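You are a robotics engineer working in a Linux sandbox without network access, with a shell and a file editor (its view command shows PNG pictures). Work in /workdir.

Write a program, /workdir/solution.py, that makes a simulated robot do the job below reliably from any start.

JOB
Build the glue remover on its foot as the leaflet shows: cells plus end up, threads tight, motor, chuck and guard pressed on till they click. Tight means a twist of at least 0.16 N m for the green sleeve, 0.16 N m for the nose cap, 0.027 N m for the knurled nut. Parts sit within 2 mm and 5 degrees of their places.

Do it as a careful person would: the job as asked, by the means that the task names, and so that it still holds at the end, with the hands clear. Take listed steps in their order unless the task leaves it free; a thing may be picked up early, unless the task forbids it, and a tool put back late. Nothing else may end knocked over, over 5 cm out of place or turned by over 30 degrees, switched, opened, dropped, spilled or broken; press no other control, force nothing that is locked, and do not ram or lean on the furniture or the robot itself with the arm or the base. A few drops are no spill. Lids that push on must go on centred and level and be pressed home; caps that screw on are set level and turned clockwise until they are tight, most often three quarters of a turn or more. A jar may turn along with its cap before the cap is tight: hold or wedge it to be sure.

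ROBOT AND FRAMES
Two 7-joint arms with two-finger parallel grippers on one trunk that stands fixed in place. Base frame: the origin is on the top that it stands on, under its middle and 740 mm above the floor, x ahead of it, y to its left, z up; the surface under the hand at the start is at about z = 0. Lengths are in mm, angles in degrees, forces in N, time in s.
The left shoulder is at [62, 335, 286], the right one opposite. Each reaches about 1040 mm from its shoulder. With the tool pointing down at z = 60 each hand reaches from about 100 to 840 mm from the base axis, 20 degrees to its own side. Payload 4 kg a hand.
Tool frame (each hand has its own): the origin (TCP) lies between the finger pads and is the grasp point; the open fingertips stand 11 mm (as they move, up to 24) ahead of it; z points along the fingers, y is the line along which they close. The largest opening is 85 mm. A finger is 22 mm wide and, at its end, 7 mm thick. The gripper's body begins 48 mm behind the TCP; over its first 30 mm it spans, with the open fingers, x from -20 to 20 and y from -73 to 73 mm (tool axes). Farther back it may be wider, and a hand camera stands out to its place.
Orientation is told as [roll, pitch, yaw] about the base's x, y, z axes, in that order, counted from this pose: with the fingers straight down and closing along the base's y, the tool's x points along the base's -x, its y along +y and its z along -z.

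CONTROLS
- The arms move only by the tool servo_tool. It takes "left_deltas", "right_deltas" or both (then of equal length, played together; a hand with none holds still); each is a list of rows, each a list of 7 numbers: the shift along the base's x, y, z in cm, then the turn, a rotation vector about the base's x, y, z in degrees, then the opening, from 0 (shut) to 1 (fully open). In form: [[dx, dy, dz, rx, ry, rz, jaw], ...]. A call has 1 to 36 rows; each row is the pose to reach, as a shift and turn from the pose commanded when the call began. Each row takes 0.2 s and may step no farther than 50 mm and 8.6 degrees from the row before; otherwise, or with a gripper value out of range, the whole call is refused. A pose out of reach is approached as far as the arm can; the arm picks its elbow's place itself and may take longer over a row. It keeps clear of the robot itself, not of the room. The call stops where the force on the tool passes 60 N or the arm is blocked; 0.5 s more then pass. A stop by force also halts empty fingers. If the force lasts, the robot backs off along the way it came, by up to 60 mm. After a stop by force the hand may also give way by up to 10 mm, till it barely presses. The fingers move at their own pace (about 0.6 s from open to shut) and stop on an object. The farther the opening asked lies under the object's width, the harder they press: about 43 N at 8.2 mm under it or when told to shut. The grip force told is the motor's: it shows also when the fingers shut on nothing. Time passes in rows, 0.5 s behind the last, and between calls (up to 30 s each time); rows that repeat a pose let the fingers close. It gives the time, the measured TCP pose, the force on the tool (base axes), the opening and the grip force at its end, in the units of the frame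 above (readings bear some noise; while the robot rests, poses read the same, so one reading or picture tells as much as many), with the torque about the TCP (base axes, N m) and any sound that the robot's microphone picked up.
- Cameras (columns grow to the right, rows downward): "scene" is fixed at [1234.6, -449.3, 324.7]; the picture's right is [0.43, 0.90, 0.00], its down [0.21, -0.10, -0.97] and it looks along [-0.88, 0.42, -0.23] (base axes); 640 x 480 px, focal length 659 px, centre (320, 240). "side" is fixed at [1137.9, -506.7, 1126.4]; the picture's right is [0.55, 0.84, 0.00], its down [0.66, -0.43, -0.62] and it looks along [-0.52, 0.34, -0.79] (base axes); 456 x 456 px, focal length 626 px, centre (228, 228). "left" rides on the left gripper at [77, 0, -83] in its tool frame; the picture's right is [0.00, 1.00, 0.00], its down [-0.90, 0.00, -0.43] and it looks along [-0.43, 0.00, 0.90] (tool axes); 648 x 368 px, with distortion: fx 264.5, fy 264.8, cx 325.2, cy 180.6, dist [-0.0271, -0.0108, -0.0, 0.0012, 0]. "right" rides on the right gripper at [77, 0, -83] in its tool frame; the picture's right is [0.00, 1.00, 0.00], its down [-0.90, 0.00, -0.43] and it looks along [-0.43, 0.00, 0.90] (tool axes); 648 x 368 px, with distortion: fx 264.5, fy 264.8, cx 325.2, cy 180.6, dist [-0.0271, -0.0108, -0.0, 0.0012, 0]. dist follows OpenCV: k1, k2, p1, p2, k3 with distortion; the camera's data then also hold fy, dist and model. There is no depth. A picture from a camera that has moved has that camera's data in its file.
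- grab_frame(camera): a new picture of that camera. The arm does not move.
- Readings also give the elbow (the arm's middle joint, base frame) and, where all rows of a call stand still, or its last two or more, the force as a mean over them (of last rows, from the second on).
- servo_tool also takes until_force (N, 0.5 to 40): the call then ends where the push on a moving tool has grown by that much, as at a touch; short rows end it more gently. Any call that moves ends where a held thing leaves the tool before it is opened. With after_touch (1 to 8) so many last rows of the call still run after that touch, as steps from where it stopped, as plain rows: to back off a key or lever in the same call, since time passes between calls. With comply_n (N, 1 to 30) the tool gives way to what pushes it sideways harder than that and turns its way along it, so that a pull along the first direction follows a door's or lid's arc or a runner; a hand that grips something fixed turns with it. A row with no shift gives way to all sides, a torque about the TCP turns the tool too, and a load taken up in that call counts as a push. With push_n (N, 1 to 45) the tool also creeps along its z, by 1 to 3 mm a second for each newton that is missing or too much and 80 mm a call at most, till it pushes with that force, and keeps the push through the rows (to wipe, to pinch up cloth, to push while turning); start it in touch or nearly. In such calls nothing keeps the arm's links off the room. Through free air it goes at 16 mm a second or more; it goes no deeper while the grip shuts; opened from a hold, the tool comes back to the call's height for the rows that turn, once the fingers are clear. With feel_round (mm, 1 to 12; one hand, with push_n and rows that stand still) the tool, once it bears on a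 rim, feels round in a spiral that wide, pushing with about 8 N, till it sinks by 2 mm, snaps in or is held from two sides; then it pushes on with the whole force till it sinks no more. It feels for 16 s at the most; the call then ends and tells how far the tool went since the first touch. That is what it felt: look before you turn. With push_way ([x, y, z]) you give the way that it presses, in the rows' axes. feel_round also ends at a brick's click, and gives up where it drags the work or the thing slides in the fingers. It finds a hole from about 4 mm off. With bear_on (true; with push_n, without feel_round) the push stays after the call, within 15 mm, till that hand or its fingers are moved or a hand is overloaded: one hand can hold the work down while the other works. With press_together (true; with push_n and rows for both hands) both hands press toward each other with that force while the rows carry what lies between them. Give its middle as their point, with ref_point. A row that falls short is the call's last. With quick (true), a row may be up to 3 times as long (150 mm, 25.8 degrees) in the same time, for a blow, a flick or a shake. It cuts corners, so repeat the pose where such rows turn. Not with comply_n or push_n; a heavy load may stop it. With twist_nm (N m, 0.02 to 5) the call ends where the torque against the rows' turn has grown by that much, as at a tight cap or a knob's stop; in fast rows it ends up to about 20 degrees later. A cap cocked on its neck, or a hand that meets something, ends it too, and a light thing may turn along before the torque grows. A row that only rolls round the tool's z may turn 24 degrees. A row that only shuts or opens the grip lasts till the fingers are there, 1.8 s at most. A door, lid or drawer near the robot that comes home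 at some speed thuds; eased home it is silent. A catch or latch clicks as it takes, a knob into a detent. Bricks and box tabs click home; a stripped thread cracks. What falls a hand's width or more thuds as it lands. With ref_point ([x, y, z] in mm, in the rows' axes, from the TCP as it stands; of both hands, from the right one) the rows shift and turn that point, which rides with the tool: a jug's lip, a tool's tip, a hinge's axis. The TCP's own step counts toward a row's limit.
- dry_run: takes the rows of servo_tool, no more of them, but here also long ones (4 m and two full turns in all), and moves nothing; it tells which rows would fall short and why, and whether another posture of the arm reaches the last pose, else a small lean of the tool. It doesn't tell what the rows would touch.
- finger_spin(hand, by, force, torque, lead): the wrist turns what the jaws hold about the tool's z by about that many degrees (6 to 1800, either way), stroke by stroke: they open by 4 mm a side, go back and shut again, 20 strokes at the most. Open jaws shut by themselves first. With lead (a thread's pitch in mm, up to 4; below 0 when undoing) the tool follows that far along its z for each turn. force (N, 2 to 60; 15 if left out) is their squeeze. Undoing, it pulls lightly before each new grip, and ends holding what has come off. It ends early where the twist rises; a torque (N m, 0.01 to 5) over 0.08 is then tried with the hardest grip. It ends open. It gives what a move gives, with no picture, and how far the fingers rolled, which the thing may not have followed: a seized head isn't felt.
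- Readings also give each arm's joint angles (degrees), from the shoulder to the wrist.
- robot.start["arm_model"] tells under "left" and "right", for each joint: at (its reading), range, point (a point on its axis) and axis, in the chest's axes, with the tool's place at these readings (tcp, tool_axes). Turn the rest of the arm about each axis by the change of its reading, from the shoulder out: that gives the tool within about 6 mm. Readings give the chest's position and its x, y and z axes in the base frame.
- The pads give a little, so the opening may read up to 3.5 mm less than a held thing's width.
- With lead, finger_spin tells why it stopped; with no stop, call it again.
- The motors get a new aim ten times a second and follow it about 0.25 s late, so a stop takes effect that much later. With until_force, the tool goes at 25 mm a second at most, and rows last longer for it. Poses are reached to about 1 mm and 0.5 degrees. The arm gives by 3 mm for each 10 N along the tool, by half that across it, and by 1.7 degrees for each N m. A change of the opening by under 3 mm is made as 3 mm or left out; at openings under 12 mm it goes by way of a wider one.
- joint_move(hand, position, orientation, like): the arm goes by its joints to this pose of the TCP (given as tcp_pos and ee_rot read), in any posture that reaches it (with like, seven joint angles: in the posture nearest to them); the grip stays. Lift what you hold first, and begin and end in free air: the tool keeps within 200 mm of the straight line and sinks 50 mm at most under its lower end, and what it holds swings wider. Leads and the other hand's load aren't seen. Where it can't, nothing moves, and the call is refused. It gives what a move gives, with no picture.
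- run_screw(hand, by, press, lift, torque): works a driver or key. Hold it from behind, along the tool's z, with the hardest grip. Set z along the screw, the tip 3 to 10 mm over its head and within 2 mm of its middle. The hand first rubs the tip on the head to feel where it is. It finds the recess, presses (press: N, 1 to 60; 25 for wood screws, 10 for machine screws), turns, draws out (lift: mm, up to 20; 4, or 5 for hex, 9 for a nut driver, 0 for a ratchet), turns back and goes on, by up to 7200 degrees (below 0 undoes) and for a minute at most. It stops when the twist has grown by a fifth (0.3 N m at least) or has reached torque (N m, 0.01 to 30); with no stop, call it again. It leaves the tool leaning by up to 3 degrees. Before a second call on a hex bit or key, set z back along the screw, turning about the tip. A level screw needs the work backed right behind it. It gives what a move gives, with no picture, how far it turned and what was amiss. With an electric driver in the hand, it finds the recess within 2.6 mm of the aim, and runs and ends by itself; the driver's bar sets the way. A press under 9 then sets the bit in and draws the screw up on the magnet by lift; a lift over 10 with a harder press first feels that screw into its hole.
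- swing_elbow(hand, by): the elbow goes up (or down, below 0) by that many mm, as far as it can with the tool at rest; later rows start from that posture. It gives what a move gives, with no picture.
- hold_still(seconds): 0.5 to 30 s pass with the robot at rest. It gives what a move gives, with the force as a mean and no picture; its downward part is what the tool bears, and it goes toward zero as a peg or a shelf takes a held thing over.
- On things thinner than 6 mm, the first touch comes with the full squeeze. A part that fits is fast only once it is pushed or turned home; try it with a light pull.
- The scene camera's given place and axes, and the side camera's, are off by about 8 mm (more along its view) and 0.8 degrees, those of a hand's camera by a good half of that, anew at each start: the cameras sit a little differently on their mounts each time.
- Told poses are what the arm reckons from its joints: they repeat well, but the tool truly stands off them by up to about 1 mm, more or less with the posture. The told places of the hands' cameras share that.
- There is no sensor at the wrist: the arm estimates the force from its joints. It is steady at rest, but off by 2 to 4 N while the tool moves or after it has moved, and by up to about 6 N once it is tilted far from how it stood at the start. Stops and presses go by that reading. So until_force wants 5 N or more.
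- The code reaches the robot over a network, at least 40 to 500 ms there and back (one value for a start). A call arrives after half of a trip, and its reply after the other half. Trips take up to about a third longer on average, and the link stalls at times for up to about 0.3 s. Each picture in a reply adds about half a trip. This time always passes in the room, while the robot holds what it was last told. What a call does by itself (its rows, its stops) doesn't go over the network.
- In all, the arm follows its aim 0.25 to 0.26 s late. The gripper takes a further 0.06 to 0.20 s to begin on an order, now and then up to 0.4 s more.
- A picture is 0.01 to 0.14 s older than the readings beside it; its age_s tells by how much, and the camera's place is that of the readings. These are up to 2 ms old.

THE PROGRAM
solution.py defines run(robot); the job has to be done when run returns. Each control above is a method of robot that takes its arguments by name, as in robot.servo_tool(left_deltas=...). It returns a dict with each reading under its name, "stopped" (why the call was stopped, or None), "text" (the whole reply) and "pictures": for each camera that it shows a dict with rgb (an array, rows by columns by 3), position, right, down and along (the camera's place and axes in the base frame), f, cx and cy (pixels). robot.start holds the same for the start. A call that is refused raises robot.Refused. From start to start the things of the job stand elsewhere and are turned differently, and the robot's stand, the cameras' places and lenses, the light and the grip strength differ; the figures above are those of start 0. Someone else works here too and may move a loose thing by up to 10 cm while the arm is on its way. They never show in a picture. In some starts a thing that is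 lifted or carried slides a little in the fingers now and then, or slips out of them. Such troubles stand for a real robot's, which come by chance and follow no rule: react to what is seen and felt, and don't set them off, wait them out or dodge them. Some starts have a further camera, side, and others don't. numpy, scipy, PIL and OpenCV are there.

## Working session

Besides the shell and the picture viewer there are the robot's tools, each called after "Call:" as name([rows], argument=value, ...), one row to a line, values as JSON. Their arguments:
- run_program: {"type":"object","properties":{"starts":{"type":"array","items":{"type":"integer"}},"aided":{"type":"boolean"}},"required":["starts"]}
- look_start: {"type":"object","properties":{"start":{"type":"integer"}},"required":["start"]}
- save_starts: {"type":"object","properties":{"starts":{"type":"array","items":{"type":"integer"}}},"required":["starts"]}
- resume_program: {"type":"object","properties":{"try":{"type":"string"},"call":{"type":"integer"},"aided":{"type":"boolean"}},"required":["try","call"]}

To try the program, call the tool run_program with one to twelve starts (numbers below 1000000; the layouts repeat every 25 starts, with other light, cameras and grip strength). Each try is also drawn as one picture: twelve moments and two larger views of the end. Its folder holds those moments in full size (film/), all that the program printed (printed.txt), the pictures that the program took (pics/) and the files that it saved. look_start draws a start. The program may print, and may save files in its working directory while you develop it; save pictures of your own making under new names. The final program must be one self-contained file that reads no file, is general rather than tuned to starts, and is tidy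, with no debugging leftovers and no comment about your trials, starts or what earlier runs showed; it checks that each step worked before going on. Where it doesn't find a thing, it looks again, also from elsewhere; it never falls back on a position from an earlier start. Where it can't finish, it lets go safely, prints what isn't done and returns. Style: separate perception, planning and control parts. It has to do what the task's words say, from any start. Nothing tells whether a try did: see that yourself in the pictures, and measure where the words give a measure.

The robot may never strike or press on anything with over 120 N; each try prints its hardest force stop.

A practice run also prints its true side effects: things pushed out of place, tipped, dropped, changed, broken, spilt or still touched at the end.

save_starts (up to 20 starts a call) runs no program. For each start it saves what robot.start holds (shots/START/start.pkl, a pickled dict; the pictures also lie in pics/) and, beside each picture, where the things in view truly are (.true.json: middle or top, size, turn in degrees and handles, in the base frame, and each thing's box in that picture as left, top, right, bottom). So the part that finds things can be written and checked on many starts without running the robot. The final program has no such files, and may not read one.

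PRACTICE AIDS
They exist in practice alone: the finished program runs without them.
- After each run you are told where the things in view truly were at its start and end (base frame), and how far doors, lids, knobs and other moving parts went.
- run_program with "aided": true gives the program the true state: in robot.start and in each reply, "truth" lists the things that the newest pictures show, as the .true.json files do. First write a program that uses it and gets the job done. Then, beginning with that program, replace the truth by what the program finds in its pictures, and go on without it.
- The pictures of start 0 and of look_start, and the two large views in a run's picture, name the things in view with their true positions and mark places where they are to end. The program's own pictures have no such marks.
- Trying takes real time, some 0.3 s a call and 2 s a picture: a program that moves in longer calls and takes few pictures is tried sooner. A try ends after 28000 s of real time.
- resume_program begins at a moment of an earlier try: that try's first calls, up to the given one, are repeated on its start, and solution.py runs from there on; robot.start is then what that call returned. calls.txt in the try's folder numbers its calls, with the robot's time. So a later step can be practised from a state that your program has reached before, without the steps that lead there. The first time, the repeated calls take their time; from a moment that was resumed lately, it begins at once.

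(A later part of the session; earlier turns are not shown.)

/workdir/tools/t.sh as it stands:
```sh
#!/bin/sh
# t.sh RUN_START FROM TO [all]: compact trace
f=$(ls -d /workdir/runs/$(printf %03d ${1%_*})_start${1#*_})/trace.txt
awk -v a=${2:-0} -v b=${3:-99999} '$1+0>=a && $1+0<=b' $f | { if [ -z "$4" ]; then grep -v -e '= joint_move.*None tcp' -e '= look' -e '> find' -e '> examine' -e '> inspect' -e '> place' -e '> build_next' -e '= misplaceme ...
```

Call:
run_program(starts=[22,23,24,25,26,27,28,29,30,31,32,33], aided=true)

```text
start 22: the program ran to its end; ended at 2125 s after 839 calls; force stops 0; side effects: none; picture: runs/039_start22/film.png
truly, at the start (base frame, mm): purple cell middle [687.0, 77.0, 18.0], turned 6.0 degrees; purple cell middle [940.0, -154.0, 18.0], turned 6.0 degrees; contact bridge middle [728.0, 183.0, 8.0], turned 133.0 degrees; round board middle [491.0, 77.0, 27.0], turned -159.0 degrees; motor cup middle [800.0, -69.0, 8.0], turned -121.0 degrees; steel rod middle [343.0, 17.0, 28.0], turned -159.0 degrees; silver motor middle [408.0, -70.0, 14.0], turned 60.0 degrees; green sleeve middle [631.0, 154.0, 23.0], turned -93.0 degrees; nose cap middle [343.0, 205.0, 10.0], turned -44.0 degrees; brass chuck middle [724.0, -70.0, 6.0], turned -170.0 degrees; knurled nut middle [453.0, 148.0, 6.0], turned -24.0 degrees; rod guard middle [627.0, -61.0, 10.0], turned 23.0 degrees; leaflet middle [570.0, -302.0, 133.0], turned -175.0 degrees; parts block middle [422.0, 49.0, 13.0], turned -159.0 degrees
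truly, at the end (base frame, mm): purple cell middle [610.0, 35.0, 36.0], turned -85.0 degrees; purple cell middle [590.0, 35.0, 36.0], turned 19.0 degrees; contact bridge middle [600.0, 35.0, 57.0], turned 179.0 degrees; round board middle [600.0, 35.0, 59.0], turned 179.0 degrees; motor cup middle [600.0, 35.0, 66.0], turned 179.0 degrees; steel rod middle [520.0, -42.0, 1.0], turned 5.0 degrees; silver motor middle [600.0, 35.0, 95.0], turned 150.0 degrees; green sleeve middle [600.0, 35.0, 61.0], turned 79.0 degrees; nose cap middle [600.0, 35.0, 104.0], turned 116.0 degrees; brass chuck middle [600.0, 35.0, 126.0], turned -37.0 degrees; knurled nut middle [453.0, 148.0, 6.0], turned -24.0 degrees; rod guard middle [632.0, -62.0, 10.0], turned 25.0 degrees
[42] Setback: the first cell slipped out of the fingers
[108] Setback: the fingers met something above the first cell
[158] Setback: the first cell slipped out of the fingers
[308] Setback: the round board slipped out of the fingers
[520] Setback: the nose cap slipped out of the fingers
[601] Setback: the brass chuck slipped out of the fingers
[676] Setback: the steel rod slipped out of the fingers
[704] Setback: the steel rod slipped out of the fingers
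[719] Setback: the fingers shut to 0.0 mm on the steel rod
[736] Setback: the fingers shut to 0.0 mm on the steel rod
[752] Setback: the fingers shut to 0.0 mm on the steel rod
[769] Setback: the fingers shut to 0.0 mm on the steel rod
[785] Setback: the fingers shut to 0.0 mm on the steel rod
[802] Setback: the fingers shut to 0.0 mm on the steel rod
[819] Setback: the fingers shut to 0.0 mm on the steel rod
[835] Setback: the fingers shut to 0.0 mm on the steel rod
[836] Giving up: too many setbacks
[839] Not built: steel rod, knurled nut, rod guard
clock 2125 calls 839 cpu 301

start 23: the program ran to its end; ended at 1925 s after 746 calls; force stops 0; side effects: none; picture: runs/039_start23/film.png
truly, at the start (base frame, mm): purple cell middle [343.0, -39.0, 18.0], turned -89.0 degrees; purple cell middle [285.0, -97.0, 18.0], turned 155.0 degrees; contact bridge middle [434.0, -237.0, 8.0], turned -172.0 degrees; round board middle [610.0, -129.0, 27.0], turned 9.0 degrees; motor cup middle [415.0, -82.0, 8.0], turned 168.0 degrees; steel rod middle [767.0, -103.0, 28.0], turned 9.0 degrees; silver motor middle [521.0, -184.0, 14.0], turned -99.0 degrees; green sleeve middle [242.0, 102.0, 23.0], turned -35.0 degrees; nose cap middle [604.0, 79.0, 10.0], turned 52.0 degrees; brass chuck middle [754.0, -4.0, 6.0], turned 172.0 degrees; knurled nut middle [567.0, 8.0, 6.0], turned 135.0 degrees; rod guard middle [659.0, -29.0, 10.0], turned -56.0 degrees; leaflet middle [407.0, 275.0, 133.0], turned -3.0 degrees; parts block middle [684.0, -117.0, 13.0], turned 9.0 degrees
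truly, at the end (base frame, mm): purple cell middle [510.0, -35.0, 36.0], turned -51.0 degrees; purple cell middle [490.0, -35.0, 36.0], turned -93.0 degrees; contact bridge middle [500.0, -35.0, 57.0], turned 177.0 degrees; round board middle [500.0, -35.0, 59.0], turned -4.0 degrees; motor cup middle [500.0, -34.0, 66.0], turned 175.0 degrees; silver motor middle [500.0, -34.0, 95.0], turned 152.0 degrees; green sleeve middle [500.0, -35.0, 61.0], turned 121.0 degrees; nose cap middle [500.0, -35.0, 104.0], turned 39.0 degrees; brass chuck middle [500.0, -34.0, 126.0], turned 153.0 degrees; knurled nut middle [500.0, -34.0, 136.0], turned -16.0 degrees; rod guard middle [500.0, -35.0, 145.0], turned -163.0 degrees
[62] Setback: the first cell slipped out of the fingers
[139] Setback: the second cell slipped out of the fingers
[302] Setback: the motor slipped out of the fingers
[487] Setback: the brass chuck slipped out of the fingers
[595] Setback: the knurled nut slipped out of the fingers
[746] The glue remover is built.
clock 1925 calls 746 cpu 215

start 24: the program ran to its end; ended at 2184 s after 1108 calls; force stops 0; side effects: none; picture: runs/039_start24/film.png
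truly, at the start (base frame, mm): purple cell middle [270.0, 244.0, 18.0], turned 96.0 degrees; purple cell middle [475.0, 361.0, 18.0], turned -138.0 degrees; contact bridge middle [443.0, 135.0, 8.0], turned -76.0 degrees; round board middle [252.0, 16.0, 27.0], turned -92.0 degrees; motor cup middle [455.0, 530.0, 8.0], turned 21.0 degrees; steel rod middle [246.0, -144.0, 28.0], turned -92.0 degrees; silver motor middle [207.0, 100.0, 14.0], turned 116.0 degrees; green sleeve middle [249.0, 354.0, 23.0], turned -132.0 degrees; nose cap middle [411.0, 251.0, 10.0], turned 170.0 degrees; brass chuck middle [233.0, -204.0, 6.0], turned -146.0 degrees; knurled nut middle [267.0, 94.0, 6.0], turned -160.0 degrees; rod guard middle [397.0, -190.0, 10.0], turned 139.0 degrees; leaflet middle [613.0, 234.0, 133.0], turned -88.0 degrees; parts block middle [248.0, -59.0, 13.0], turned -92.0 degrees
truly, at the end (base frame, mm): purple cell middle [315.0, 141.0, 36.0], turned -163.0 degrees; purple cell middle [315.0, 160.0, 36.0], turned 135.0 degrees; contact bridge middle [315.0, 150.0, 57.0], turned -90.0 degrees; round board middle [315.0, 150.0, 59.0], turned -89.0 degrees; motor cup middle [383.0, 253.0, 16.0], turned -21.0 degrees; steel rod middle [245.0, -144.0, 28.0], turned -92.0 degrees; silver motor middle [207.0, 100.0, 14.0], turned 116.0 degrees; green sleeve middle [249.0, 354.0, 23.0], turned -132.0 degrees; nose cap middle [411.0, 251.0, 10.0], turned 170.0 degrees; brass chuck middle [233.0, -204.0, 6.0], turned -146.0 degrees; knurled nut middle [466.0, -277.0, 6.0], turned 116.0 degrees; rod guard middle [397.0, -190.0, 10.0], turned 139.0 degrees
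[48] Setback: the knurled nut slipped out of the fingers
[69] Setback: the first cell slipped out of the fingers
[129] Setback: the second cell slipped out of the fingers
[197] Setback: the contact bridge slipped out of the fingers
[260] Setback: the round board slipped out of the fingers
[337] Setback: the left camera could not be checked against the foot
[419] Setback: the left camera could not be checked against the foot
[501] Setback: the left camera could not be checked against the foot
[588] Setback: the left camera could not be checked against the foot
[676] Setback: the left camera could not be checked against the foot
[762] Setback: the left camera could not be checked against the foot
[842] Setback: the left camera could not be checked against the foot
[928] Setback: the left camera could not be checked against the foot
[1010] Setback: the left camera could not be checked against the foot
[1106] Setback: the motor cup slipped out of the fingers
[1106] Giving up: too many setbacks
[1108] Not built: motor cup, motor, green sleeve, nose cap, brass chuck, steel rod, knurled nut, rod guard
clock 2184 calls 1108 cpu 349

start 25: the program ran to its end; ended at 2412 s after 924 calls; force stops 0; side effects: none; picture: runs/039_start25/film.png
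truly, at the start (base frame, mm): purple cell middle [349.0, 24.0, 18.0], turned -151.0 degrees; purple cell middle [305.0, -209.0, 18.0], turned 15.0 degrees; contact bridge middle [88.0, 158.0, 8.0], turned 36.0 degrees; round board middle [549.0, -14.0, 27.0], turned -11.0 degrees; motor cup middle [152.0, -142.0, 8.0], turned -91.0 degrees; steel rod middle [706.0, -43.0, 28.0], turned -11.0 degrees; silver motor middle [424.0, -105.0, 14.0], turned -158.0 degrees; green sleeve middle [218.0, -68.0, 23.0], turned -100.0 degrees; nose cap middle [317.0, 134.0, 10.0], turned -33.0 degrees; brass chuck middle [749.0, -109.0, 6.0], turned 58.0 degrees; knurled nut middle [332.0, 71.0, 6.0], turned 109.0 degrees; rod guard middle [446.0, 47.0, 10.0], turned -21.0 degrees; leaflet middle [426.0, 291.0, 133.0], turned 2.0 degrees; parts block middle [623.0, -28.0, 13.0], turned -11.0 degrees
truly, at the end (base frame, mm): purple cell middle [410.0, -35.0, 36.0], turned 70.0 degrees; purple cell middle [391.0, -35.0, 36.0], turned 86.0 degrees; contact bridge middle [400.0, -35.0, 57.0], turned -3.0 degrees; round board middle [400.0, -35.0, 59.0], turned -4.0 degrees; motor cup middle [400.0, -35.0, 66.0], turned 175.0 degrees; silver motor middle [400.0, -35.0, 95.0], turned -82.0 degrees; green sleeve middle [400.0, -35.0, 61.0], turned -66.0 degrees; nose cap middle [400.0, -35.0, 104.0], turned -46.0 degrees; brass chuck middle [400.0, -35.0, 126.0], turned -172.0 degrees; knurled nut middle [400.0, -35.0, 136.0], turned 77.0 degrees; rod guard middle [400.0, -35.0, 145.0], turned 67.0 degrees
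[72] Setback: the first cell slipped out of the fingers
[162] Setback: the second cell slipped out of the fingers
[189] Setback: the second cell slipped out of the fingers
[272] Setback: the contact bridge slipped out of the fingers
[600] Setback: the brass chuck slipped out of the fingers
[675] Setback: the brass chuck slipped out of the fingers
[797] Setback: the knurled nut slipped out of the fingers
[924] The glue remover is built.
clock 2412 calls 924 cpu 264

start 26: the program ran to its end; ended at 2090 s after 827 calls; force stops 0; side effects: none; picture: runs/039_start26/film.png
truly, at the start (base frame, mm): purple cell middle [383.0, 14.0, 18.0], turned 110.0 degrees; purple cell middle [272.0, -119.0, 18.0], turned 180.0 degrees; contact bridge middle [271.0, 97.0, 8.0], turned 97.0 degrees; round board middle [618.0, -25.0, 27.0], turned -4.0 degrees; motor cup middle [164.0, -41.0, 8.0], turned 1.0 degrees; steel rod middle [778.0, -34.0, 28.0], turned -4.0 degrees; silver motor middle [311.0, -15.0, 14.0], turned 174.0 degrees; green sleeve middle [515.0, -157.0, 23.0], turned 111.0 degrees; nose cap middle [629.0, 101.0, 10.0], turned -157.0 degrees; brass chuck middle [731.0, -122.0, 6.0], turned 68.0 degrees; knurled nut middle [620.0, -127.0, 6.0], turned -35.0 degrees; rod guard middle [682.0, -148.0, 10.0], turned 167.0 degrees; leaflet middle [603.0, 275.0, 133.0], turned 6.0 degrees; parts block middle [693.0, -30.0, 13.0], turned -4.0 degrees
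truly, at the end (base frame, mm): purple cell middle [510.0, -35.0, 36.0], turned -50.0 degrees; purple cell middle [490.0, -35.0, 36.0], turned 49.0 degrees; contact bridge middle [500.0, -35.0, 57.0], turned 177.0 degrees; round board middle [500.0, -35.0, 59.0], turned -3.0 degrees; motor cup middle [500.0, -35.0, 66.0], turned -5.0 degrees; silver motor middle [500.0, -35.0, 95.0], turned 140.0 degrees; green sleeve middle [500.0, -35.0, 61.0], turned -62.0 degrees; nose cap middle [500.0, -35.0, 104.0], turned -123.0 degrees; brass chuck middle [500.0, -35.0, 126.0], turned 137.0 degrees; knurled nut middle [500.0, -35.0, 136.0], turned -54.0 degrees; rod guard middle [500.0, -35.0, 145.0], turned -151.0 degrees
[42] Setback: the first cell slipped out of the fingers
[104] Setback: the second cell slipped out of the fingers
[190] Setback: the contact bridge slipped out of the fingers
[214] Setback: the contact bridge slipped out of the fingers
[418] Setback: the motor slipped out of the fingers
[526] Setback: the nose cap slipped out of the fingers
[592] Setback: the brass chuck slipped out of the fingers
[614] Setback: the brass chuck slipped out of the fingers
[827] The glue remover is built.
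clock 2089 calls 827 cpu 219

start 27: the program ran to its end; ended at 2450 s after 877 calls; force stops 1, the hardest at 60 N; side effects: none; picture: runs/039_start27/film.png
truly, at the start (base frame, mm): purple cell middle [402.0, -129.0, 18.0], turned 99.0 degrees; purple cell middle [165.0, -38.0, 18.0], turned -143.0 degrees; contact bridge middle [468.0, 75.0, 8.0], turned 134.0 degrees; round board middle [644.0, -23.0, 27.0], turned -5.0 degrees; motor cup middle [175.0, 101.0, 8.0], turned 144.0 degrees; steel rod middle [803.0, -36.0, 28.0], turned -5.0 degrees; silver motor middle [591.0, 95.0, 14.0], turned -25.0 degrees; green sleeve middle [337.0, -33.0, 23.0], turned -11.0 degrees; nose cap middle [587.0, -256.0, 10.0], turned -84.0 degrees; brass chuck middle [540.0, -165.0, 6.0], turned -144.0 degrees; knurled nut middle [798.0, -147.0, 6.0], turned 139.0 degrees; rod guard middle [551.0, 17.0, 10.0], turned 82.0 degrees; leaflet middle [604.0, 247.0, 133.0], turned 1.0 degrees; parts block middle [719.0, -29.0, 13.0], turned -5.0 degrees
truly, at the end (base frame, mm): purple cell middle [510.0, -35.0, 36.0], turned 74.0 degrees; purple cell middle [490.0, -35.0, 36.0], turned -89.0 degrees; contact bridge middle [500.0, -35.0, 57.0], turned 180.0 degrees; round board middle [500.0, -35.0, 59.0], turned 0.0 degrees; motor cup middle [500.0, -35.0, 66.0], turned 179.0 degrees; silver motor middle [500.0, -35.0, 95.0], turned 109.0 degrees; green sleeve middle [500.0, -35.0, 61.0], turned -179.0 degrees; nose cap middle [500.0, -35.0, 104.0], turned -63.0 degrees; brass chuck middle [500.0, -35.0, 126.0], turned -37.0 degrees; knurled nut middle [798.0, -147.0, 6.0], turned 139.0 degrees; rod guard middle [595.0, 61.0, 10.0], turned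 86.0 degrees
[52] Setback: the right arm was stopped on its way: stopped (right hand): the held thing left the tool; the commanded pose is now the measured one
[53] While putting a part back: the first cell slipped out of the fingers
[73] Setback: the first cell slipped out of the fingers
[134] Setback: the second cell slipped out of the fingers
[246] Setback: the contact bridge slipped out of the fingers
[309] Setback: the right arm was stopped on its way: stopped (right hand): the held thing left the tool; the commanded pose is now the measured one
[310] While putting a part back: the round board slipped out of the fingers
[398] Setback: the motor slipped out of the fingers
[591] Setback: the brass chuck slipped out of the fingers
[610] Setback: the right arm was stopped on its way: stopped (right hand): the held thing left the tool; the commanded pose is now the measured one
[611] While putting a part back: the brass chuck slipped out of the fingers
[691] Setback: the steel rod slipped out of the fingers
[712] Setback: the fingers shut to 0.0 mm on the steel rod
[734] Setback: the fingers shut to 0.0 mm on the steel rod
[757] Setback: the fingers shut to 0.0 mm on the steel rod
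[776] Setback: the fingers shut to 0.0 mm on the steel rod
[796] Setback: the fingers shut to 0.0 mm on the steel rod
[818] Setback: the fingers shut to 0.0 mm on the steel rod
[836] Setback: the fingers shut to 0.0 mm on the steel rod
[854] Setback: the fingers shut to 0.0 mm on the steel rod
[873] Setback: the fingers shut to 0.0 mm on the steel rod
[874] Giving up: too many setbacks
[877] Not built: steel rod, knurled nut, rod guard
clock 2450 calls 877 cpu 234

start 28: the program ran to its end; ended at 1638 s after 654 calls; force stops 0; side effects: none; picture: runs/039_start28/film.png
truly, at the start (base frame, mm): purple cell middle [660.0, -120.0, 18.0], turned 106.0 degrees; purple cell middle [704.0, -54.0, 18.0], turned -143.0 degrees; contact bridge middle [772.0, -176.0, 8.0], turned -32.0 degrees; round board middle [506.0, 92.0, 27.0], turned -180.0 degrees; motor cup middle [788.0, -23.0, 8.0], turned 80.0 degrees; steel rod middle [346.0, 92.0, 28.0], turned 180.0 degrees; silver motor middle [600.0, -68.0, 14.0], turned -144.0 degrees; green sleeve middle [709.0, 291.0, 23.0], turned -121.0 degrees; nose cap middle [705.0, 112.0, 10.0], turned 105.0 degrees; brass chuck middle [334.0, 23.0, 6.0], turned 160.0 degrees; knurled nut middle [423.0, 68.0, 22.0], turned -169.0 degrees; rod guard middle [508.0, 9.0, 10.0], turned -73.0 degrees; leaflet middle [483.0, -269.0, 133.0], turned 174.0 degrees; parts block middle [431.0, 92.0, 13.0], turned -180.0 degrees
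truly, at the end (base frame, mm): purple cell middle [590.0, 35.0, 36.0], turned 146.0 degrees; purple cell middle [610.0, 35.0, 36.0], turned -127.0 degrees; contact bridge middle [600.0, 35.0, 57.0], turned -3.0 degrees; round board middle [600.0, 35.0, 59.0], turned 178.0 degrees; motor cup middle [600.0, 35.0, 66.0], turned -5.0 degrees; silver motor middle [600.0, 35.0, 95.0], turned 114.0 degrees; green sleeve middle [600.0, 35.0, 61.0], turned 163.0 degrees; nose cap middle [600.0, 35.0, 104.0], turned 112.0 degrees; brass chuck middle [600.0, 35.0, 126.0], turned 49.0 degrees; knurled nut middle [600.0, 35.0, 136.0], turned 157.0 degrees; rod guard middle [600.0, 35.0, 145.0], turned 62.0 degrees
[212] Setback: the motor slipped out of the fingers
[297] Setback: the green sleeve slipped out of the fingers
[379] Setback: the nose cap slipped out of the fingers
[507] Setback: the steel rod slipped out of the fingers
[564] Setback: the knurled nut slipped out of the fingers
[654] The glue remover is built.
clock 1638 calls 654 cpu 149

start 29: the program ran to its end; ended at 2036 s after 797 calls; force stops 0; side effects: none; picture: runs/039_start29/film.png
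truly, at the start (base frame, mm): purple cell middle [341.0, 93.0, 18.0], turned -68.0 degrees; purple cell middle [372.0, -203.0, 18.0], turned 77.0 degrees; contact bridge middle [514.0, 45.0, 8.0], turned 102.0 degrees; round board middle [514.0, -177.0, 27.0], turned 17.0 degrees; motor cup middle [423.0, 80.0, 8.0], turned -99.0 degrees; steel rod middle [667.0, -129.0, 28.0], turned 17.0 degrees; silver motor middle [371.0, -38.0, 14.0], turned -48.0 degrees; green sleeve middle [242.0, 27.0, 23.0], turned -69.0 degrees; nose cap middle [364.0, -136.0, 10.0], turned -105.0 degrees; brass chuck middle [569.0, -27.0, 6.0], turned 6.0 degrees; knurled nut middle [741.0, -9.0, 6.0], turned -138.0 degrees; rod guard middle [792.0, -9.0, 10.0], turned -23.0 degrees; leaflet middle [510.0, 265.0, 133.0], turned 6.0 degrees; parts block middle [586.0, -155.0, 13.0], turned 17.0 degrees
truly, at the end (base frame, mm): purple cell middle [490.0, -35.0, 36.0], turned -80.0 degrees; purple cell middle [509.0, -35.0, 36.0], turned 125.0 degrees; contact bridge middle [500.0, -35.0, 57.0], turned 2.0 degrees; round board middle [500.0, -35.0, 59.0], turned 3.0 degrees; motor cup middle [500.0, -34.0, 66.0], turned -176.0 degrees; steel rod middle [609.0, -105.0, 12.0], turned 38.0 degrees; silver motor middle [500.0, -34.0, 95.0], turned 153.0 degrees; green sleeve middle [500.0, -35.0, 61.0], turned 180.0 degrees; nose cap middle [500.0, -35.0, 104.0], turned -88.0 degrees; brass chuck middle [500.0, -34.0, 126.0], turned 99.0 degrees; knurled nut middle [741.0, -9.0, 6.0], turned -138.0 degrees; rod guard middle [792.0, -9.0, 10.0], turned -23.0 degrees
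[141] Setback: the contact bridge slipped out of the fingers
[449] Setback: the nose cap slipped out of the fingers
[515] Setback: the brass chuck slipped out of the fingers
[534] Setback: the right arm was stopped on its way: stopped (right hand): the held thing left the tool; the commanded pose is now the measured one
[535] While putting a part back: the brass chuck slipped out of the fingers
[550] Setback: the brass chuck is no longer where it was
[623] Setback: the steel rod slipped out of the fingers
[657] Setback: the fingers shut to 0.0 mm on the steel rod
[675] Setback: the fingers shut to 0.0 mm on the steel rod
[698] Setback: there is no way to take hold of the steel rod
[715] Setback: the fingers shut to 0.0 mm on the steel rod
[743] Setback: there is no way to take hold of the steel rod
[756] Setback: there is no way to take hold of the steel rod
[763] Setback: there is no way to take hold of the steel rod
[784] Setback: there is no way to take hold of the steel rod
[795] Setback: there is no way to take hold of the steel rod
[795] Giving up: too many setbacks
[797] Not built: steel rod, knurled nut, rod guard
clock 2036 calls 797 cpu 362

start 30: the program ran to its end; ended at 2160 s after 773 calls; force stops 0; side effects: none; picture: runs/039_start30/film.png
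truly, at the start (base frame, mm): purple cell middle [597.0, -86.0, 18.0], turned 113.0 degrees; purple cell middle [253.0, -35.0, 18.0], turned -62.0 degrees; contact bridge middle [401.0, -84.0, 8.0], turned 103.0 degrees; round board middle [646.0, 16.0, 27.0], turned -5.0 degrees; motor cup middle [662.0, 99.0, 8.0], turned -9.0 degrees; steel rod middle [805.0, 3.0, 28.0], turned -5.0 degrees; silver motor middle [485.0, -98.0, 14.0], turned 20.0 degrees; green sleeve middle [274.0, 85.0, 23.0], turned -174.0 degrees; nose cap middle [721.0, -184.0, 10.0], turned 21.0 degrees; brass chuck middle [533.0, 79.0, 6.0], turned -11.0 degrees; knurled nut middle [683.0, 82.0, 6.0], turned 61.0 degrees; rod guard middle [821.0, -183.0, 10.0], turned 101.0 degrees; leaflet middle [421.0, 254.0, 133.0], turned -3.0 degrees; parts block middle [721.0, 9.0, 13.0], turned -5.0 degrees
truly, at the end (base frame, mm): purple cell middle [510.0, -35.0, 36.0], turned 124.0 degrees; purple cell middle [491.0, -35.0, 36.0], turned 34.0 degrees; contact bridge middle [501.0, -35.0, 57.0], turned 180.0 degrees; round board middle [501.0, -35.0, 59.0], turned 0.0 degrees; motor cup middle [501.0, -35.0, 66.0], turned -1.0 degrees; steel rod middle [853.0, 4.0, 1.0], turned -19.0 degrees; silver motor middle [501.0, -35.0, 95.0], turned -154.0 degrees; green sleeve middle [500.0, -35.0, 61.0], turned -136.0 degrees; nose cap middle [500.0, -35.0, 104.0], turned 27.0 degrees; brass chuck middle [501.0, -35.0, 126.0], turned -61.0 degrees; knurled nut middle [683.0, 82.0, 6.0], turned 62.0 degrees; rod guard middle [821.0, -183.0, 10.0], turned 101.0 degrees
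[44] Setback: the motor slipped out of the fingers
[62] Setback: the first cell slipped out of the fingers
[84] Setback: the first cell slipped out of the fingers
[114] Setback: the first cell slipped out of the fingers
[288] Setback: the round board slipped out of the fingers
[316] Setback: the right arm was stopped on its way: stopped (right hand): the held thing left the tool; the commanded pose is now the measured one
[317] While putting a part back: the round board slipped out of the fingers
[372] Setback: the motor cup slipped out of the fingers
[514] Setback: the green sleeve slipped out of the fingers
[710] Setback: the steel rod slipped out of the fingers
[719] Setback: there is no way to take hold of the steel rod
[725] Setback: there is no way to take hold of the steel rod
[731] Setback: there is no way to take hold of the steel rod
[737] Setback: there is no way to take hold of the steel rod
[743] Setback: there is no way to take hold of the steel rod
[749] Setback: there is no way to take hold of the steel rod
[755] Setback: there is no way to take hold of the steel rod
[761] Setback: there is no way to take hold of the steel rod
[770] Setback: there is no way to take hold of the steel rod
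[770] Giving up: too many setbacks
[773] Not built: steel rod, knurled nut, rod guard
clock 2160 calls 773 cpu 272

start 31: the program ran to its end; ended at 2417 s after 995 calls; force stops 0; side effects: none; picture: runs/039_start31/film.png
truly, at the start (base frame, mm): purple cell middle [389.0, -147.0, 18.0], turned 77.0 degrees; purple cell middle [230.0, -132.0, 18.0], turned -7.0 degrees; contact bridge middle [448.0, 133.0, 8.0], turned -47.0 degrees; round board middle [635.0, -73.0, 27.0], turned -27.0 degrees; motor cup middle [459.0, -156.0, 8.0], turned -58.0 degrees; steel rod middle [778.0, -145.0, 28.0], turned -27.0 degrees; silver motor middle [290.0, -73.0, 14.0], turned 48.0 degrees; green sleeve middle [231.0, -253.0, 23.0], turned -176.0 degrees; nose cap middle [555.0, 30.0, 10.0], turned 91.0 degrees; brass chuck middle [751.0, -84.0, 6.0], turned 15.0 degrees; knurled nut middle [496.0, -184.0, 6.0], turned 168.0 degrees; rod guard middle [480.0, 39.0, 10.0], turned -150.0 degrees; leaflet middle [590.0, 315.0, 133.0], turned 3.0 degrees; parts block middle [702.0, -107.0, 13.0], turned -27.0 degrees
truly, at the end (base frame, mm): purple cell middle [491.0, -35.0, 36.0], turned -158.0 degrees; purple cell middle [510.0, -35.0, 36.0], turned -56.0 degrees; contact bridge middle [500.0, -35.0, 57.0], turned 180.0 degrees; round board middle [500.0, -35.0, 59.0], turned 0.0 degrees; motor cup middle [500.0, -35.0, 66.0], turned -1.0 degrees; steel rod middle [777.0, -145.0, 28.0], turned -27.0 degrees; silver motor middle [500.0, -35.0, 95.0], turned -23.0 degrees; green sleeve middle [500.0, -35.0, 61.0], turned -171.0 degrees; nose cap middle [500.0, -35.0, 104.0], turned -155.0 degrees; brass chuck middle [500.0, -35.0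, 126.0], turned 99.0 degrees; knurled nut middle [496.0, -184.0, 6.0], turned 168.0 degrees; rod guard middle [399.0, 108.0, 10.0], turned -121.0 degrees
[98] Setback: the first cell slipped out of the fingers
[231] Setback: the contact bridge slipped out of the fingers
[317] Setback: the contact bridge slipped out of the fingers
[442] Setback: the motor slipped out of the fingers
[602] Setback: the nose cap slipped out of the fingers
[715] Setback: the brass chuck slipped out of the fingers
[856] Setback: there is no way to take hold of the steel rod
[863] Setback: there is no way to take hold of the steel rod
[869] Setback: there is no way to take hold of the steel rod
[884] Setback: the steel rod is no longer where it was
[918] Setback: there is no way to take hold of the steel rod
[929] Setback: there is no way to take hold of the steel rod
[935] Setback: there is no way to take hold of the steel rod
[958] Setback: there is no way to take hold of the steel rod
[983] Setback: there is no way to take hold of the steel rod
[992] Setback: there is no way to take hold of the steel rod
[992] Giving up: too many setbacks
[995] Not built: steel rod, knurled nut, rod guard
clock 2417 calls 995 cpu 416

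start 32: the program ran to its end; ended at 1885 s after 726 calls; force stops 0; side effects: none; picture: runs/039_start32/film.png
truly, at the start (base frame, mm): purple cell middle [410.0, -62.0, 18.0], turned 116.0 degrees; purple cell middle [456.0, 177.0, 18.0], turned 45.0 degrees; contact bridge middle [257.0, 26.0, 8.0], turned 144.0 degrees; round board middle [221.0, -57.0, 27.0], turned -87.0 degrees; motor cup middle [394.0, 338.0, 8.0], turned 23.0 degrees; steel rod middle [229.0, -216.0, 28.0], turned -87.0 degrees; silver motor middle [321.0, 153.0, 14.0], turned -14.0 degrees; green sleeve middle [258.0, 235.0, 23.0], turned -83.0 degrees; nose cap middle [304.0, -279.0, 10.0], turned -175.0 degrees; brass chuck middle [190.0, -232.0, 6.0], turned 77.0 degrees; knurled nut middle [381.0, -252.0, 6.0], turned -179.0 degrees; rod guard middle [365.0, 43.0, 10.0], turned -177.0 degrees; leaflet middle [620.0, 147.0, 133.0], turned -85.0 degrees; parts block middle [224.0, -132.0, 13.0], turned -87.0 degrees
truly, at the end (base frame, mm): purple cell middle [315.0, 60.0, 36.0], turned 145.0 degrees; purple cell middle [315.0, 41.0, 36.0], turned -100.0 degrees; contact bridge middle [315.0, 50.0, 57.0], turned 91.0 degrees; round board middle [315.0, 51.0, 59.0], turned -89.0 degrees; motor cup middle [315.0, 51.0, 66.0], turned 91.0 degrees; steel rod middle [229.0, -217.0, 28.0], turned -87.0 degrees; silver motor middle [315.0, 51.0, 95.0], turned 150.0 degrees; green sleeve middle [315.0, 50.0, 61.0], turned -30.0 degrees; nose cap middle [315.0, 50.0, 104.0], turned -65.0 degrees; brass chuck middle [193.0, -233.0, 6.0], turned -15.0 degrees; knurled nut middle [381.0, -252.0, 6.0], turned -179.0 degrees; rod guard middle [384.0, -22.0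, 10.0], turned -175.0 degrees
[43] Setback: the rod guard slipped out of the fingers
[94] Setback: the second cell slipped out of the fingers
[229] Setback: the motor cup slipped out of the fingers
[500] Setback: the nose cap is no longer where it was
[596] Setback: the brass chuck slipped out of the fingers
[615] Setback: the fingers met something above the brass chuck
[634] Setback: the fingers met something above the brass chuck
[644] Setback: there is no way to take hold of the brass chuck
[650] Setback: there is no way to take hold of the brass chuck
[662] Setback: the fingers met something above the brass chuck
[678] Setback: the fingers met something above the brass chuck
[694] Setback: the fingers met something above the brass chuck
[704] Setback: there is no way to take hold of the brass chuck
[721] Setback: the fingers met something above the brass chuck
[722] Giving up: too many setbacks
[726] Not built: brass chuck, steel rod, knurled nut, rod guard
clock 1884 calls 726 cpu 319

start 33: the program ran to its end; ended at 3066 s after 1122 calls; force stops 0; side effects: none; picture: runs/039_start33/film.png
truly, at the start (base frame, mm): purple cell middle [546.0, 48.0, 18.0], turned 25.0 degrees; purple cell middle [457.0, -257.0, 18.0], turned -24.0 degrees; contact bridge middle [301.0, -242.0, 8.0], turned -172.0 degrees; round board middle [580.0, -200.0, 27.0], turned 11.0 degrees; motor cup middle [158.0, 169.0, 8.0], turned -93.0 degrees; steel rod middle [737.0, -168.0, 28.0], turned 11.0 degrees; silver motor middle [611.0, 85.0, 14.0], turned 129.0 degrees; green sleeve middle [159.0, -41.0, 23.0], turned -73.0 degrees; nose cap middle [481.0, 120.0, 10.0], turned -136.0 degrees; brass chuck middle [589.0, -37.0, 6.0], turned -92.0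 degrees; knurled nut middle [455.0, 51.0, 6.0], turned -134.0 degrees; rod guard middle [447.0, -108.0, 10.0], turned -46.0 degrees; leaflet middle [467.0, 310.0, 133.0], turned -4.0 degrees; parts block middle [653.0, -185.0, 13.0], turned 11.0 degrees
truly, at the end (base frame, mm): purple cell middle [510.0, -35.0, 36.0], turned 77.0 degrees; purple cell middle [491.0, -35.0, 36.0], turned -3.0 degrees; contact bridge middle [500.0, -35.0, 57.0], turned 176.0 degrees; round board middle [500.0, -35.0, 59.0], turned -4.0 degrees; motor cup middle [500.0, -35.0, 66.0], turned 174.0 degrees; silver motor middle [500.0, -34.0, 95.0], turned -68.0 degrees; green sleeve middle [500.0, -35.0, 61.0], turned -176.0 degrees; nose cap middle [500.0, -35.0, 104.0], turned 53.0 degrees; brass chuck middle [500.0, -34.0, 126.0], turned -156.0 degrees; knurled nut middle [500.0, -34.0, 136.0], turned 122.0 degrees; rod guard middle [500.0, -35.0, 145.0], turned -12.0 degrees
[118] Setback: the second cell slipped out of the fingers
[198] Setback: the right arm was stopped on its way: stopped (right hand): the held thing left the tool; the commanded pose is now the measured one
[199] While putting a part back: the contact bridge slipped out of the fingers
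[227] Setback: the contact bridge slipped out of the fingers
[359] Setback: the motor cup slipped out of the fingers
[417] Setback: the motor slipped out of the fingers
[567] Setback: the nose cap slipped out of the fingers
[690] Setback: the nose cap slipped out of the fingers
[777] Setback: the right arm was stopped on its way: stopped (right hand): the held thing left the tool; the commanded pose is now the measured one
[778] While putting a part back: the brass chuck slipped out of the fingers
[892] Setback: the knurled nut slipped out of the fingers
[995] Setback: the rod guard slipped out of the fingers
[1039] Setback: the right arm was stopped on its way: stopped (right hand): the held thing left the tool; the commanded pose is now the measured one
[1040] While putting a part back: the rod guard slipped out of the fingers
[1059] Setback: the rod guard slipped out of the fingers
[1122] The glue remover is built.
clock 3065 calls 1122 cpu 328
```

```bash
cd /workdir; tools/t.sh 39_22 672 737 | cut -c1-230 | grep -v "sits\|verify\|inspect\|measure"; echo; tools/t.sh 39_28 505 545 | cut -c1-230 | grep -v "sits\|verify\|inspect\|measure"
```

```text
 672 1769 = play([5]) tcp(342.2,18.2,122.1) F[2.4,0.5,-2.9] w2.9 
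 672 1769 < take held (0.0,0.5,58.3)/ax[0.001,-0.0,-1.0]/y149.9 planned (0.0,0.0,58.6)/ax[0.0,0.0,-1.0]/y150.0 
 674 1773 CHAOS steel rod over (-0.1,0.4,163.4)/ax[-0.001,-0.0,1.0]/y30.2
 675 1774 = play([4],10.00) tcp(556.1,6.9,222.6) F[2.0,2.2,1.2] w10.0 
 676 1776 = play([3],0) tcp(556.1,7.0,222.3) F[2.1,2.1,1.4] w0.0 
 676 1776 PRINT Setback: the steel rod slipped out of the fingers
 676 1776 > recover()
 676 1776 ===== steel rod
 676 1776 > review()
 677 1778 = play([3],85.00) tcp(556.1,7.0,222.3) F[1.9,2.3,1.4] w84.8 
 679 1782 = search(steel rod,[1]) -> 0.60 (637.6,-11.7,1.8)/ax[0.691,-0.723,-0.0]/y133.0 
 686 1797 = search(steel rod,[2],(637.6,-11.7,1.8)/ax[0.691,-0.723,-0.0]/y133.0,0.33) -> 0.59 (638.1,-11.5,1.8)/ax[0.68,-0.733,0.0]/y-48.5 
 686 1797 = identify(steel rod,[2],(638.1,-11.5,1.8)/ax[0.68,-0.733,0.0]/y-48.5) -> (0.59,(638.1,-11.5,1.8)/ax[0.68,-0.733,0.0]/y-47.1,0.59) 
 686 1797 < examine -> True (638.1,-11.5,1.8)/ax[0.68,-0.733,0.0]/y-47.1 [2.3s]
 686 1797 = plan_toward_seat(steel rod,[2],False) True 
 686 1797 > take(steel rod,Carry(4.31 left w3.0 open[17.0,17.0] grasp(-23.0,0.0,43.0)/ax[1.0,-0.0,-0.0]/y-0.0 goal(600.2,35.2,124.4)/up/y-89.8 above[31,72,0,23,0,86,16] over[-4,63,0,85,-87,92,149]))
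 690 1811 = play([3],17.00) tcp(667.0,-42.9,84.7) F[2.3,1.9,0.5] w16.8 
 691 1813 = play([8],uf=9) tcp(667.1,-43.3,46.1) F[1.3,0.6,0.3] w16.8 
 693 1815 = play([6],uf=7) tcp(667.3,-42.8,28.9) F[-0.1,0.2,2.5] w16.8 
 694 1818 = play([17],uf=5) -> TOUCH10 tcp(667.0,-43.3,23.9) F[1.2,0.2,4.6] w16.8 
 695 1819 = play([3],0) tcp(667.0,-43.3,24.0) F[1.7,0.5,4.3] w2.3 
 696 1819 = fit_gripped(steel rod,(637.8,-11.8,0.9)/ax[0.683,-0.731,0.0]/y42.8,[11]) -> (-42.9,-0.0,23.4)/ax[1.0,-0.0,-0.0]/y79.8 
 697 1821 = play([4]) tcp(667.0,-43.5,31.6) F[1.0,1.0,-0.8] w2.3 
 698 1822 = play([5]) tcp(666.7,-43.3,84.5) F[1.6,1.4,-0.9] w2.3 
 698 1822 < take held (-42.9,-0.0,23.4)/ax[1.0,-0.0,-0.0]/y79.8 planned (-43.0,0.0,23.0)/ax[1.0,0.0,-0.0]/y-90.0 
 702 1833 CHAOS steel rod route (72.6,39.0,173.9)/ax[-0.179,0.196,0.964]/y71.2
 703 1835 = play([4],10.00) tcp(513.6,27.8,218.8) F[0.6,4.1,1.0] w10.0 thud,thud 
 704 1836 = play([3],0) tcp(513.7,27.8,218.8) F[0.6,4.3,1.3] w0.0 
 704 1836 PRINT Setback: the steel rod slipped out of the fingers
 704 1836 > recover()
 704 1836 ===== steel rod
 704 1836 > review()
 705 1838 = play([3],85.00) tcp(513.7,27.8,218.7) F[0.5,4.4,1.0] w84.8 
 707 1842 = search(steel rod,[1]) -> 0.52 (515.7,-17.5,1.8)/ax[-0.01,-1.0,-0.0]/y88.8 
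 711 1849 = search(steel rod,[2],(515.7,-17.5,1.8)/ax[-0.01,-1.0,-0.0]/y88.8,0.33) -> 0.51 (516.5,-16.2,1.8)/ax[-0.039,-0.999,-0.0]/y86.1 
 711 1849 = identify(steel rod,[2],(516.5,-16.2,1.8)/ax[-0.039,-0.999,-0.0]/y86.1) -> (0.51,(516.5,-16.2,1.8)/ax[-0.039,-0.999,-0.0]/y86.6,0.51) [2.4s]
 711 1849 < examine -> True (516.5,-16.2,1.8)/ax[-0.039,-0.999,-0.0]/y86.6 [4.3s]
 711 1849 = plan_toward_seat(steel rod,[2],False) True 
 711 1849 > take(steel rod,Carry(3.43 left w3.0 open[17.0,17.0] grasp(-23.4,0.0,38.0)/ax[1.0,-0.0,-0.0]/y-0.0 goal(600.2,35.2,124.4)/up/y-89.8 above[40,50,0,70,0,60,52] over[-4,64,0,85,-87,92,149]))
 713 1858 = play([3],17.00) tcp(515.1,-54.0,84.8) F[-0.3,0.3,-0.4] w17.2 
 714 1860 = play([8],uf=9) tcp(514.5,-54.2,46.9) F[-1.7,0.7,3.8] w17.2 
 716 1862 = play([7],uf=7) tcp(515.0,-54.6,29.4) F[1.1,0.8,1.2] w17.2 
 717 1865 = play([17],uf=5) -> TOUCH11 tcp(514.9,-54.4,23.9) F[2.3,-1.2,3.8] w17.2 
 718 1867 = play([3],0) tcp(514.8,-54.4,23.8) F[-1.2,0.9,0.6] w0.0 
 719 1868 = play([3],17.00) tcp(514.9,-54.4,24.0) F[-1.3,0.7,0.4] w16.8 
 719 1868 PRINT Setback: the fingers shut to 0.0 mm on the steel rod
 719 1868 > recover()
 720 1870 = play([3]) tcp(514.6,-54.3,58.8) F[0.8,1.4,0.6] w16.8 
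 720 1870 ===== steel rod
 720 1870 > review()
 721 1872 = play([3],85.00) tcp(514.5,-54.2,59.0) F[0.9,1.4,0.7] w85.2 
 726 1878 = search(steel rod,[2],(516.5,-16.2,1.8)/ax[-0.039,-0.999,-0.0]/y86.6,0.33) -> 0.52 (495.9,-15.6,1.8)/ax[-0.131,-0.991,-0.0]/y81.5 
 726 1878 = identify(steel rod,[2],(495.9,-15.6,1.8)/ax[-0.131,-0.991,-0.0]/y81.5) -> (0.50,(491.2,-67.0,1.8)/ax[0.082,0.997,0.0]/y83.2,0.50) [2.1s]
 726 1878 < examine -> True (491.2,-67.0,1.8)/ax[0.082,0.997,0.0]/y83.2 [3.8s]
 726 1878 = plan_toward_seat(steel rod,[2],False) True 
 726 1878 > take(steel rod,Carry(3.46 left w3.0 open[17.0,17.0] grasp(-23.4,-0.0,38.0)/ax[1.0,0.0,-0.0]/y0.0 goal(600.2,35.2,124.4)/up/y30.2 above[39,47,0,78,0,55,-125] over[85,70,42,89,62,61,-143]))
 730 1895 = play([3],17.00) tcp(493.8,-29.3,85.4) F[1.8,-0.8,-0.5] w17.2 
 731 1898 = play([8],uf=9) tcp(494.7,-29.3,47.2) F[-0.9,1.2,1.5] w17.2 
 733 1900 = play([6],uf=7) tcp(493.5,-29.0,28.7) F[2.5,1.7,1.3] w17.2 
 734 1902 = play([17],uf=5) -> TOUCH10 tcp(493.2,-29.2,24.1) F[0.8,1.9,2.7] w17.2 
 735 1904 = play([3],0) tcp(493.9,-29.6,26.4) F[2.3,2.9,4.2] w0.0 
 736 1906 = play([3],17.00) tcp(493.9,-29.7,24.0) F[1.4,0.6,-1.8] w16.8 
 736 1906 PRINT Setback: the fingers shut to 0.0 mm on the steel rod
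 736 1906 > recover()
 737 1907 = play([3]) tcp(493.7,-29.1,59.7) F[0.5,0.9,0.0] w16.8 
 737 1907 ===== steel rod
 737 1907 > review()

 505 1226 = play([5]) tcp(345.9,91.5,122.8) F[0.2,0.0,-0.8] w2.9 
 505 1226 < take held (-0.3,0.0,58.7)/ax[0.001,-0.0,-1.0]/y89.9 planned (0.0,0.0,58.6)/ax[0.0,0.0,-1.0]/y90.0 
 505 1226 CHAOS steel rod lift (254.2,-56.2,63.7)/ax[0.005,-0.005,1.0]/y-0.1
 506 1228 = play([4],10.00) tcp(358.6,64.7,121.7) F[0.9,0.3,-0.9] w9.9 
 507 1229 = play([3],0) tcp(358.7,64.8,121.7) F[0.9,0.4,-0.9] w0.0 
 507 1229 PRINT Setback: the steel rod slipped out of the fingers
 507 1229 > recover()
 507 1229 ===== steel rod
 507 1229 > review()
 508 1231 = play([3],85.00) tcp(358.6,64.8,121.7) F[0.9,0.3,-0.9] w85.1 
 510 1232 = search(steel rod,[1]) -> 0.56 (345.7,93.5,3.3)/ax[-0.014,-0.001,1.0]/y179.9 
 515 1242 = search(steel rod,[2],(345.7,93.5,3.3)/ax[-0.014,-0.001,1.0]/y179.9,0.33) -> 0.71 (345.8,93.0,3.3)/ax[-0.022,0.025,0.999]/y179.8 
 515 1242 = identify(steel rod,[2],(345.8,93.0,3.3)/ax[-0.022,0.025,0.999]/y179.8) -> (0.37,(346.0,92.4,3.3)/ax[-0.027,0.044,0.999]/y179.8,1.00) 
 515 1242 < examine -> True (346.0,92.4,3.3)/ax[-0.027,0.044,0.999]/y179.8 
 515 1242 = plan_toward_seat(steel rod,[2],False) True 
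 515 1242 > take(steel rod,Carry(0.48 left w3.0 open[17.0,17.0] grasp(0.0,0.0,58.6)/ax[0.0,0.0,-1.0]/y180.0 goal(600.7,34.2,124.3)/up/y179.9 above[39,22,0,119,-2,36,-37] over[29,46,0,52,0,82,-28]))
 517 1245 = play([3],17.00) tcp(344.4,94.8,122.0) F[1.4,0.3,-0.7] w16.6 
 518 1248 = play([8],uf=9) tcp(343.9,95.0,83.8) F[2.4,-0.5,0.6] w16.6 
 520 1250 = play([8],uf=7) tcp(343.9,94.5,61.7) F[1.7,0.1,0.0] w16.6 
 521 1252 = play([3],0) tcp(344.2,94.4,61.9) F[1.5,-0.2,0.0] w2.9 
 522 1252 = fit_gripped(steel rod,(346.0,92.2,3.3)/ax[-0.027,0.039,0.999]/y179.8,[1]) -> (-0.3,0.0,58.7)/ax[0.005,-0.0,-1.0]/y-179.9 
 523 1253 = play([4]) tcp(344.6,94.8,70.2) F[0.3,0.3,0.1] w2.9 
 524 1255 = play([5]) tcp(344.4,94.7,122.5) F[2.6,-0.6,-1.1] w2.9 
 524 1255 < take held (-0.3,0.0,58.7)/ax[0.005,-0.0,-1.0]/y-179.9 planned (0.0,0.0,58.6)/ax[0.0,0.0,-1.0]/y180.0 
 524 1255 > insert()
 528 1263 = play([2]) tcp(600.5,33.9,219.0) F[0.2,0.8,0.3] w2.9 
 529 1263 = fit_held(steel rod,(-0.3,0.0,58.7)/ax[0.005,-0.0,-1.0]/y-179.9) -> (-0.3,0.0,58.7)/ax[0.005,-0.0,-1.0]/y-179.9 
 530 1265 = play([4],uf=9) tcp(600.2,35.2,201.0) F[0.7,0.7,0.7] w2.9 
 530 1265 > _feel_in((600.8,34.8,124.2)/up/y179.9)
 531 1266 = play([2]) tcp(601.3,34.0,200.8) F[0.3,0.3,0.4] w2.9 
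 532 1267 = play([2]) tcp(601.5,35.0,201.0) F[0.4,0.6,0.3] w2.9 
 533 1268 = play([2]) tcp(600.2,34.5,201.1) F[1.5,0.7,-0.5] w2.9 
 534 1273 = play([22],uf=6) tcp(601.2,34.7,183.1) F[-0.2,0.4,3.9] w2.9 
 535 1274 = play([6],push_n=7.50) tcp(601.2,34.5,183.0) F[0.1,0.3,7.7] w2.9 
 535 1274 < _feel_in -> True 
 536 1276 = play([3],17.00) tcp(601.0,34.6,183.1) F[1.1,-0.2,-0.6] w16.6 
 537 1278 = play([5]) tcp(600.6,34.7,208.0) F[2.1,0.3,-0.2] w16.6 
 538 1280 = play([3],85.00) tcp(600.5,34.6,207.3) F[2.1,0.3,-0.2] w84.8 
 539 1281 = play([3]) tcp(600.2,35.1,242.2) F[1.7,0.7,-0.2] w84.8 
 545 1292 ===== knurled nut
```

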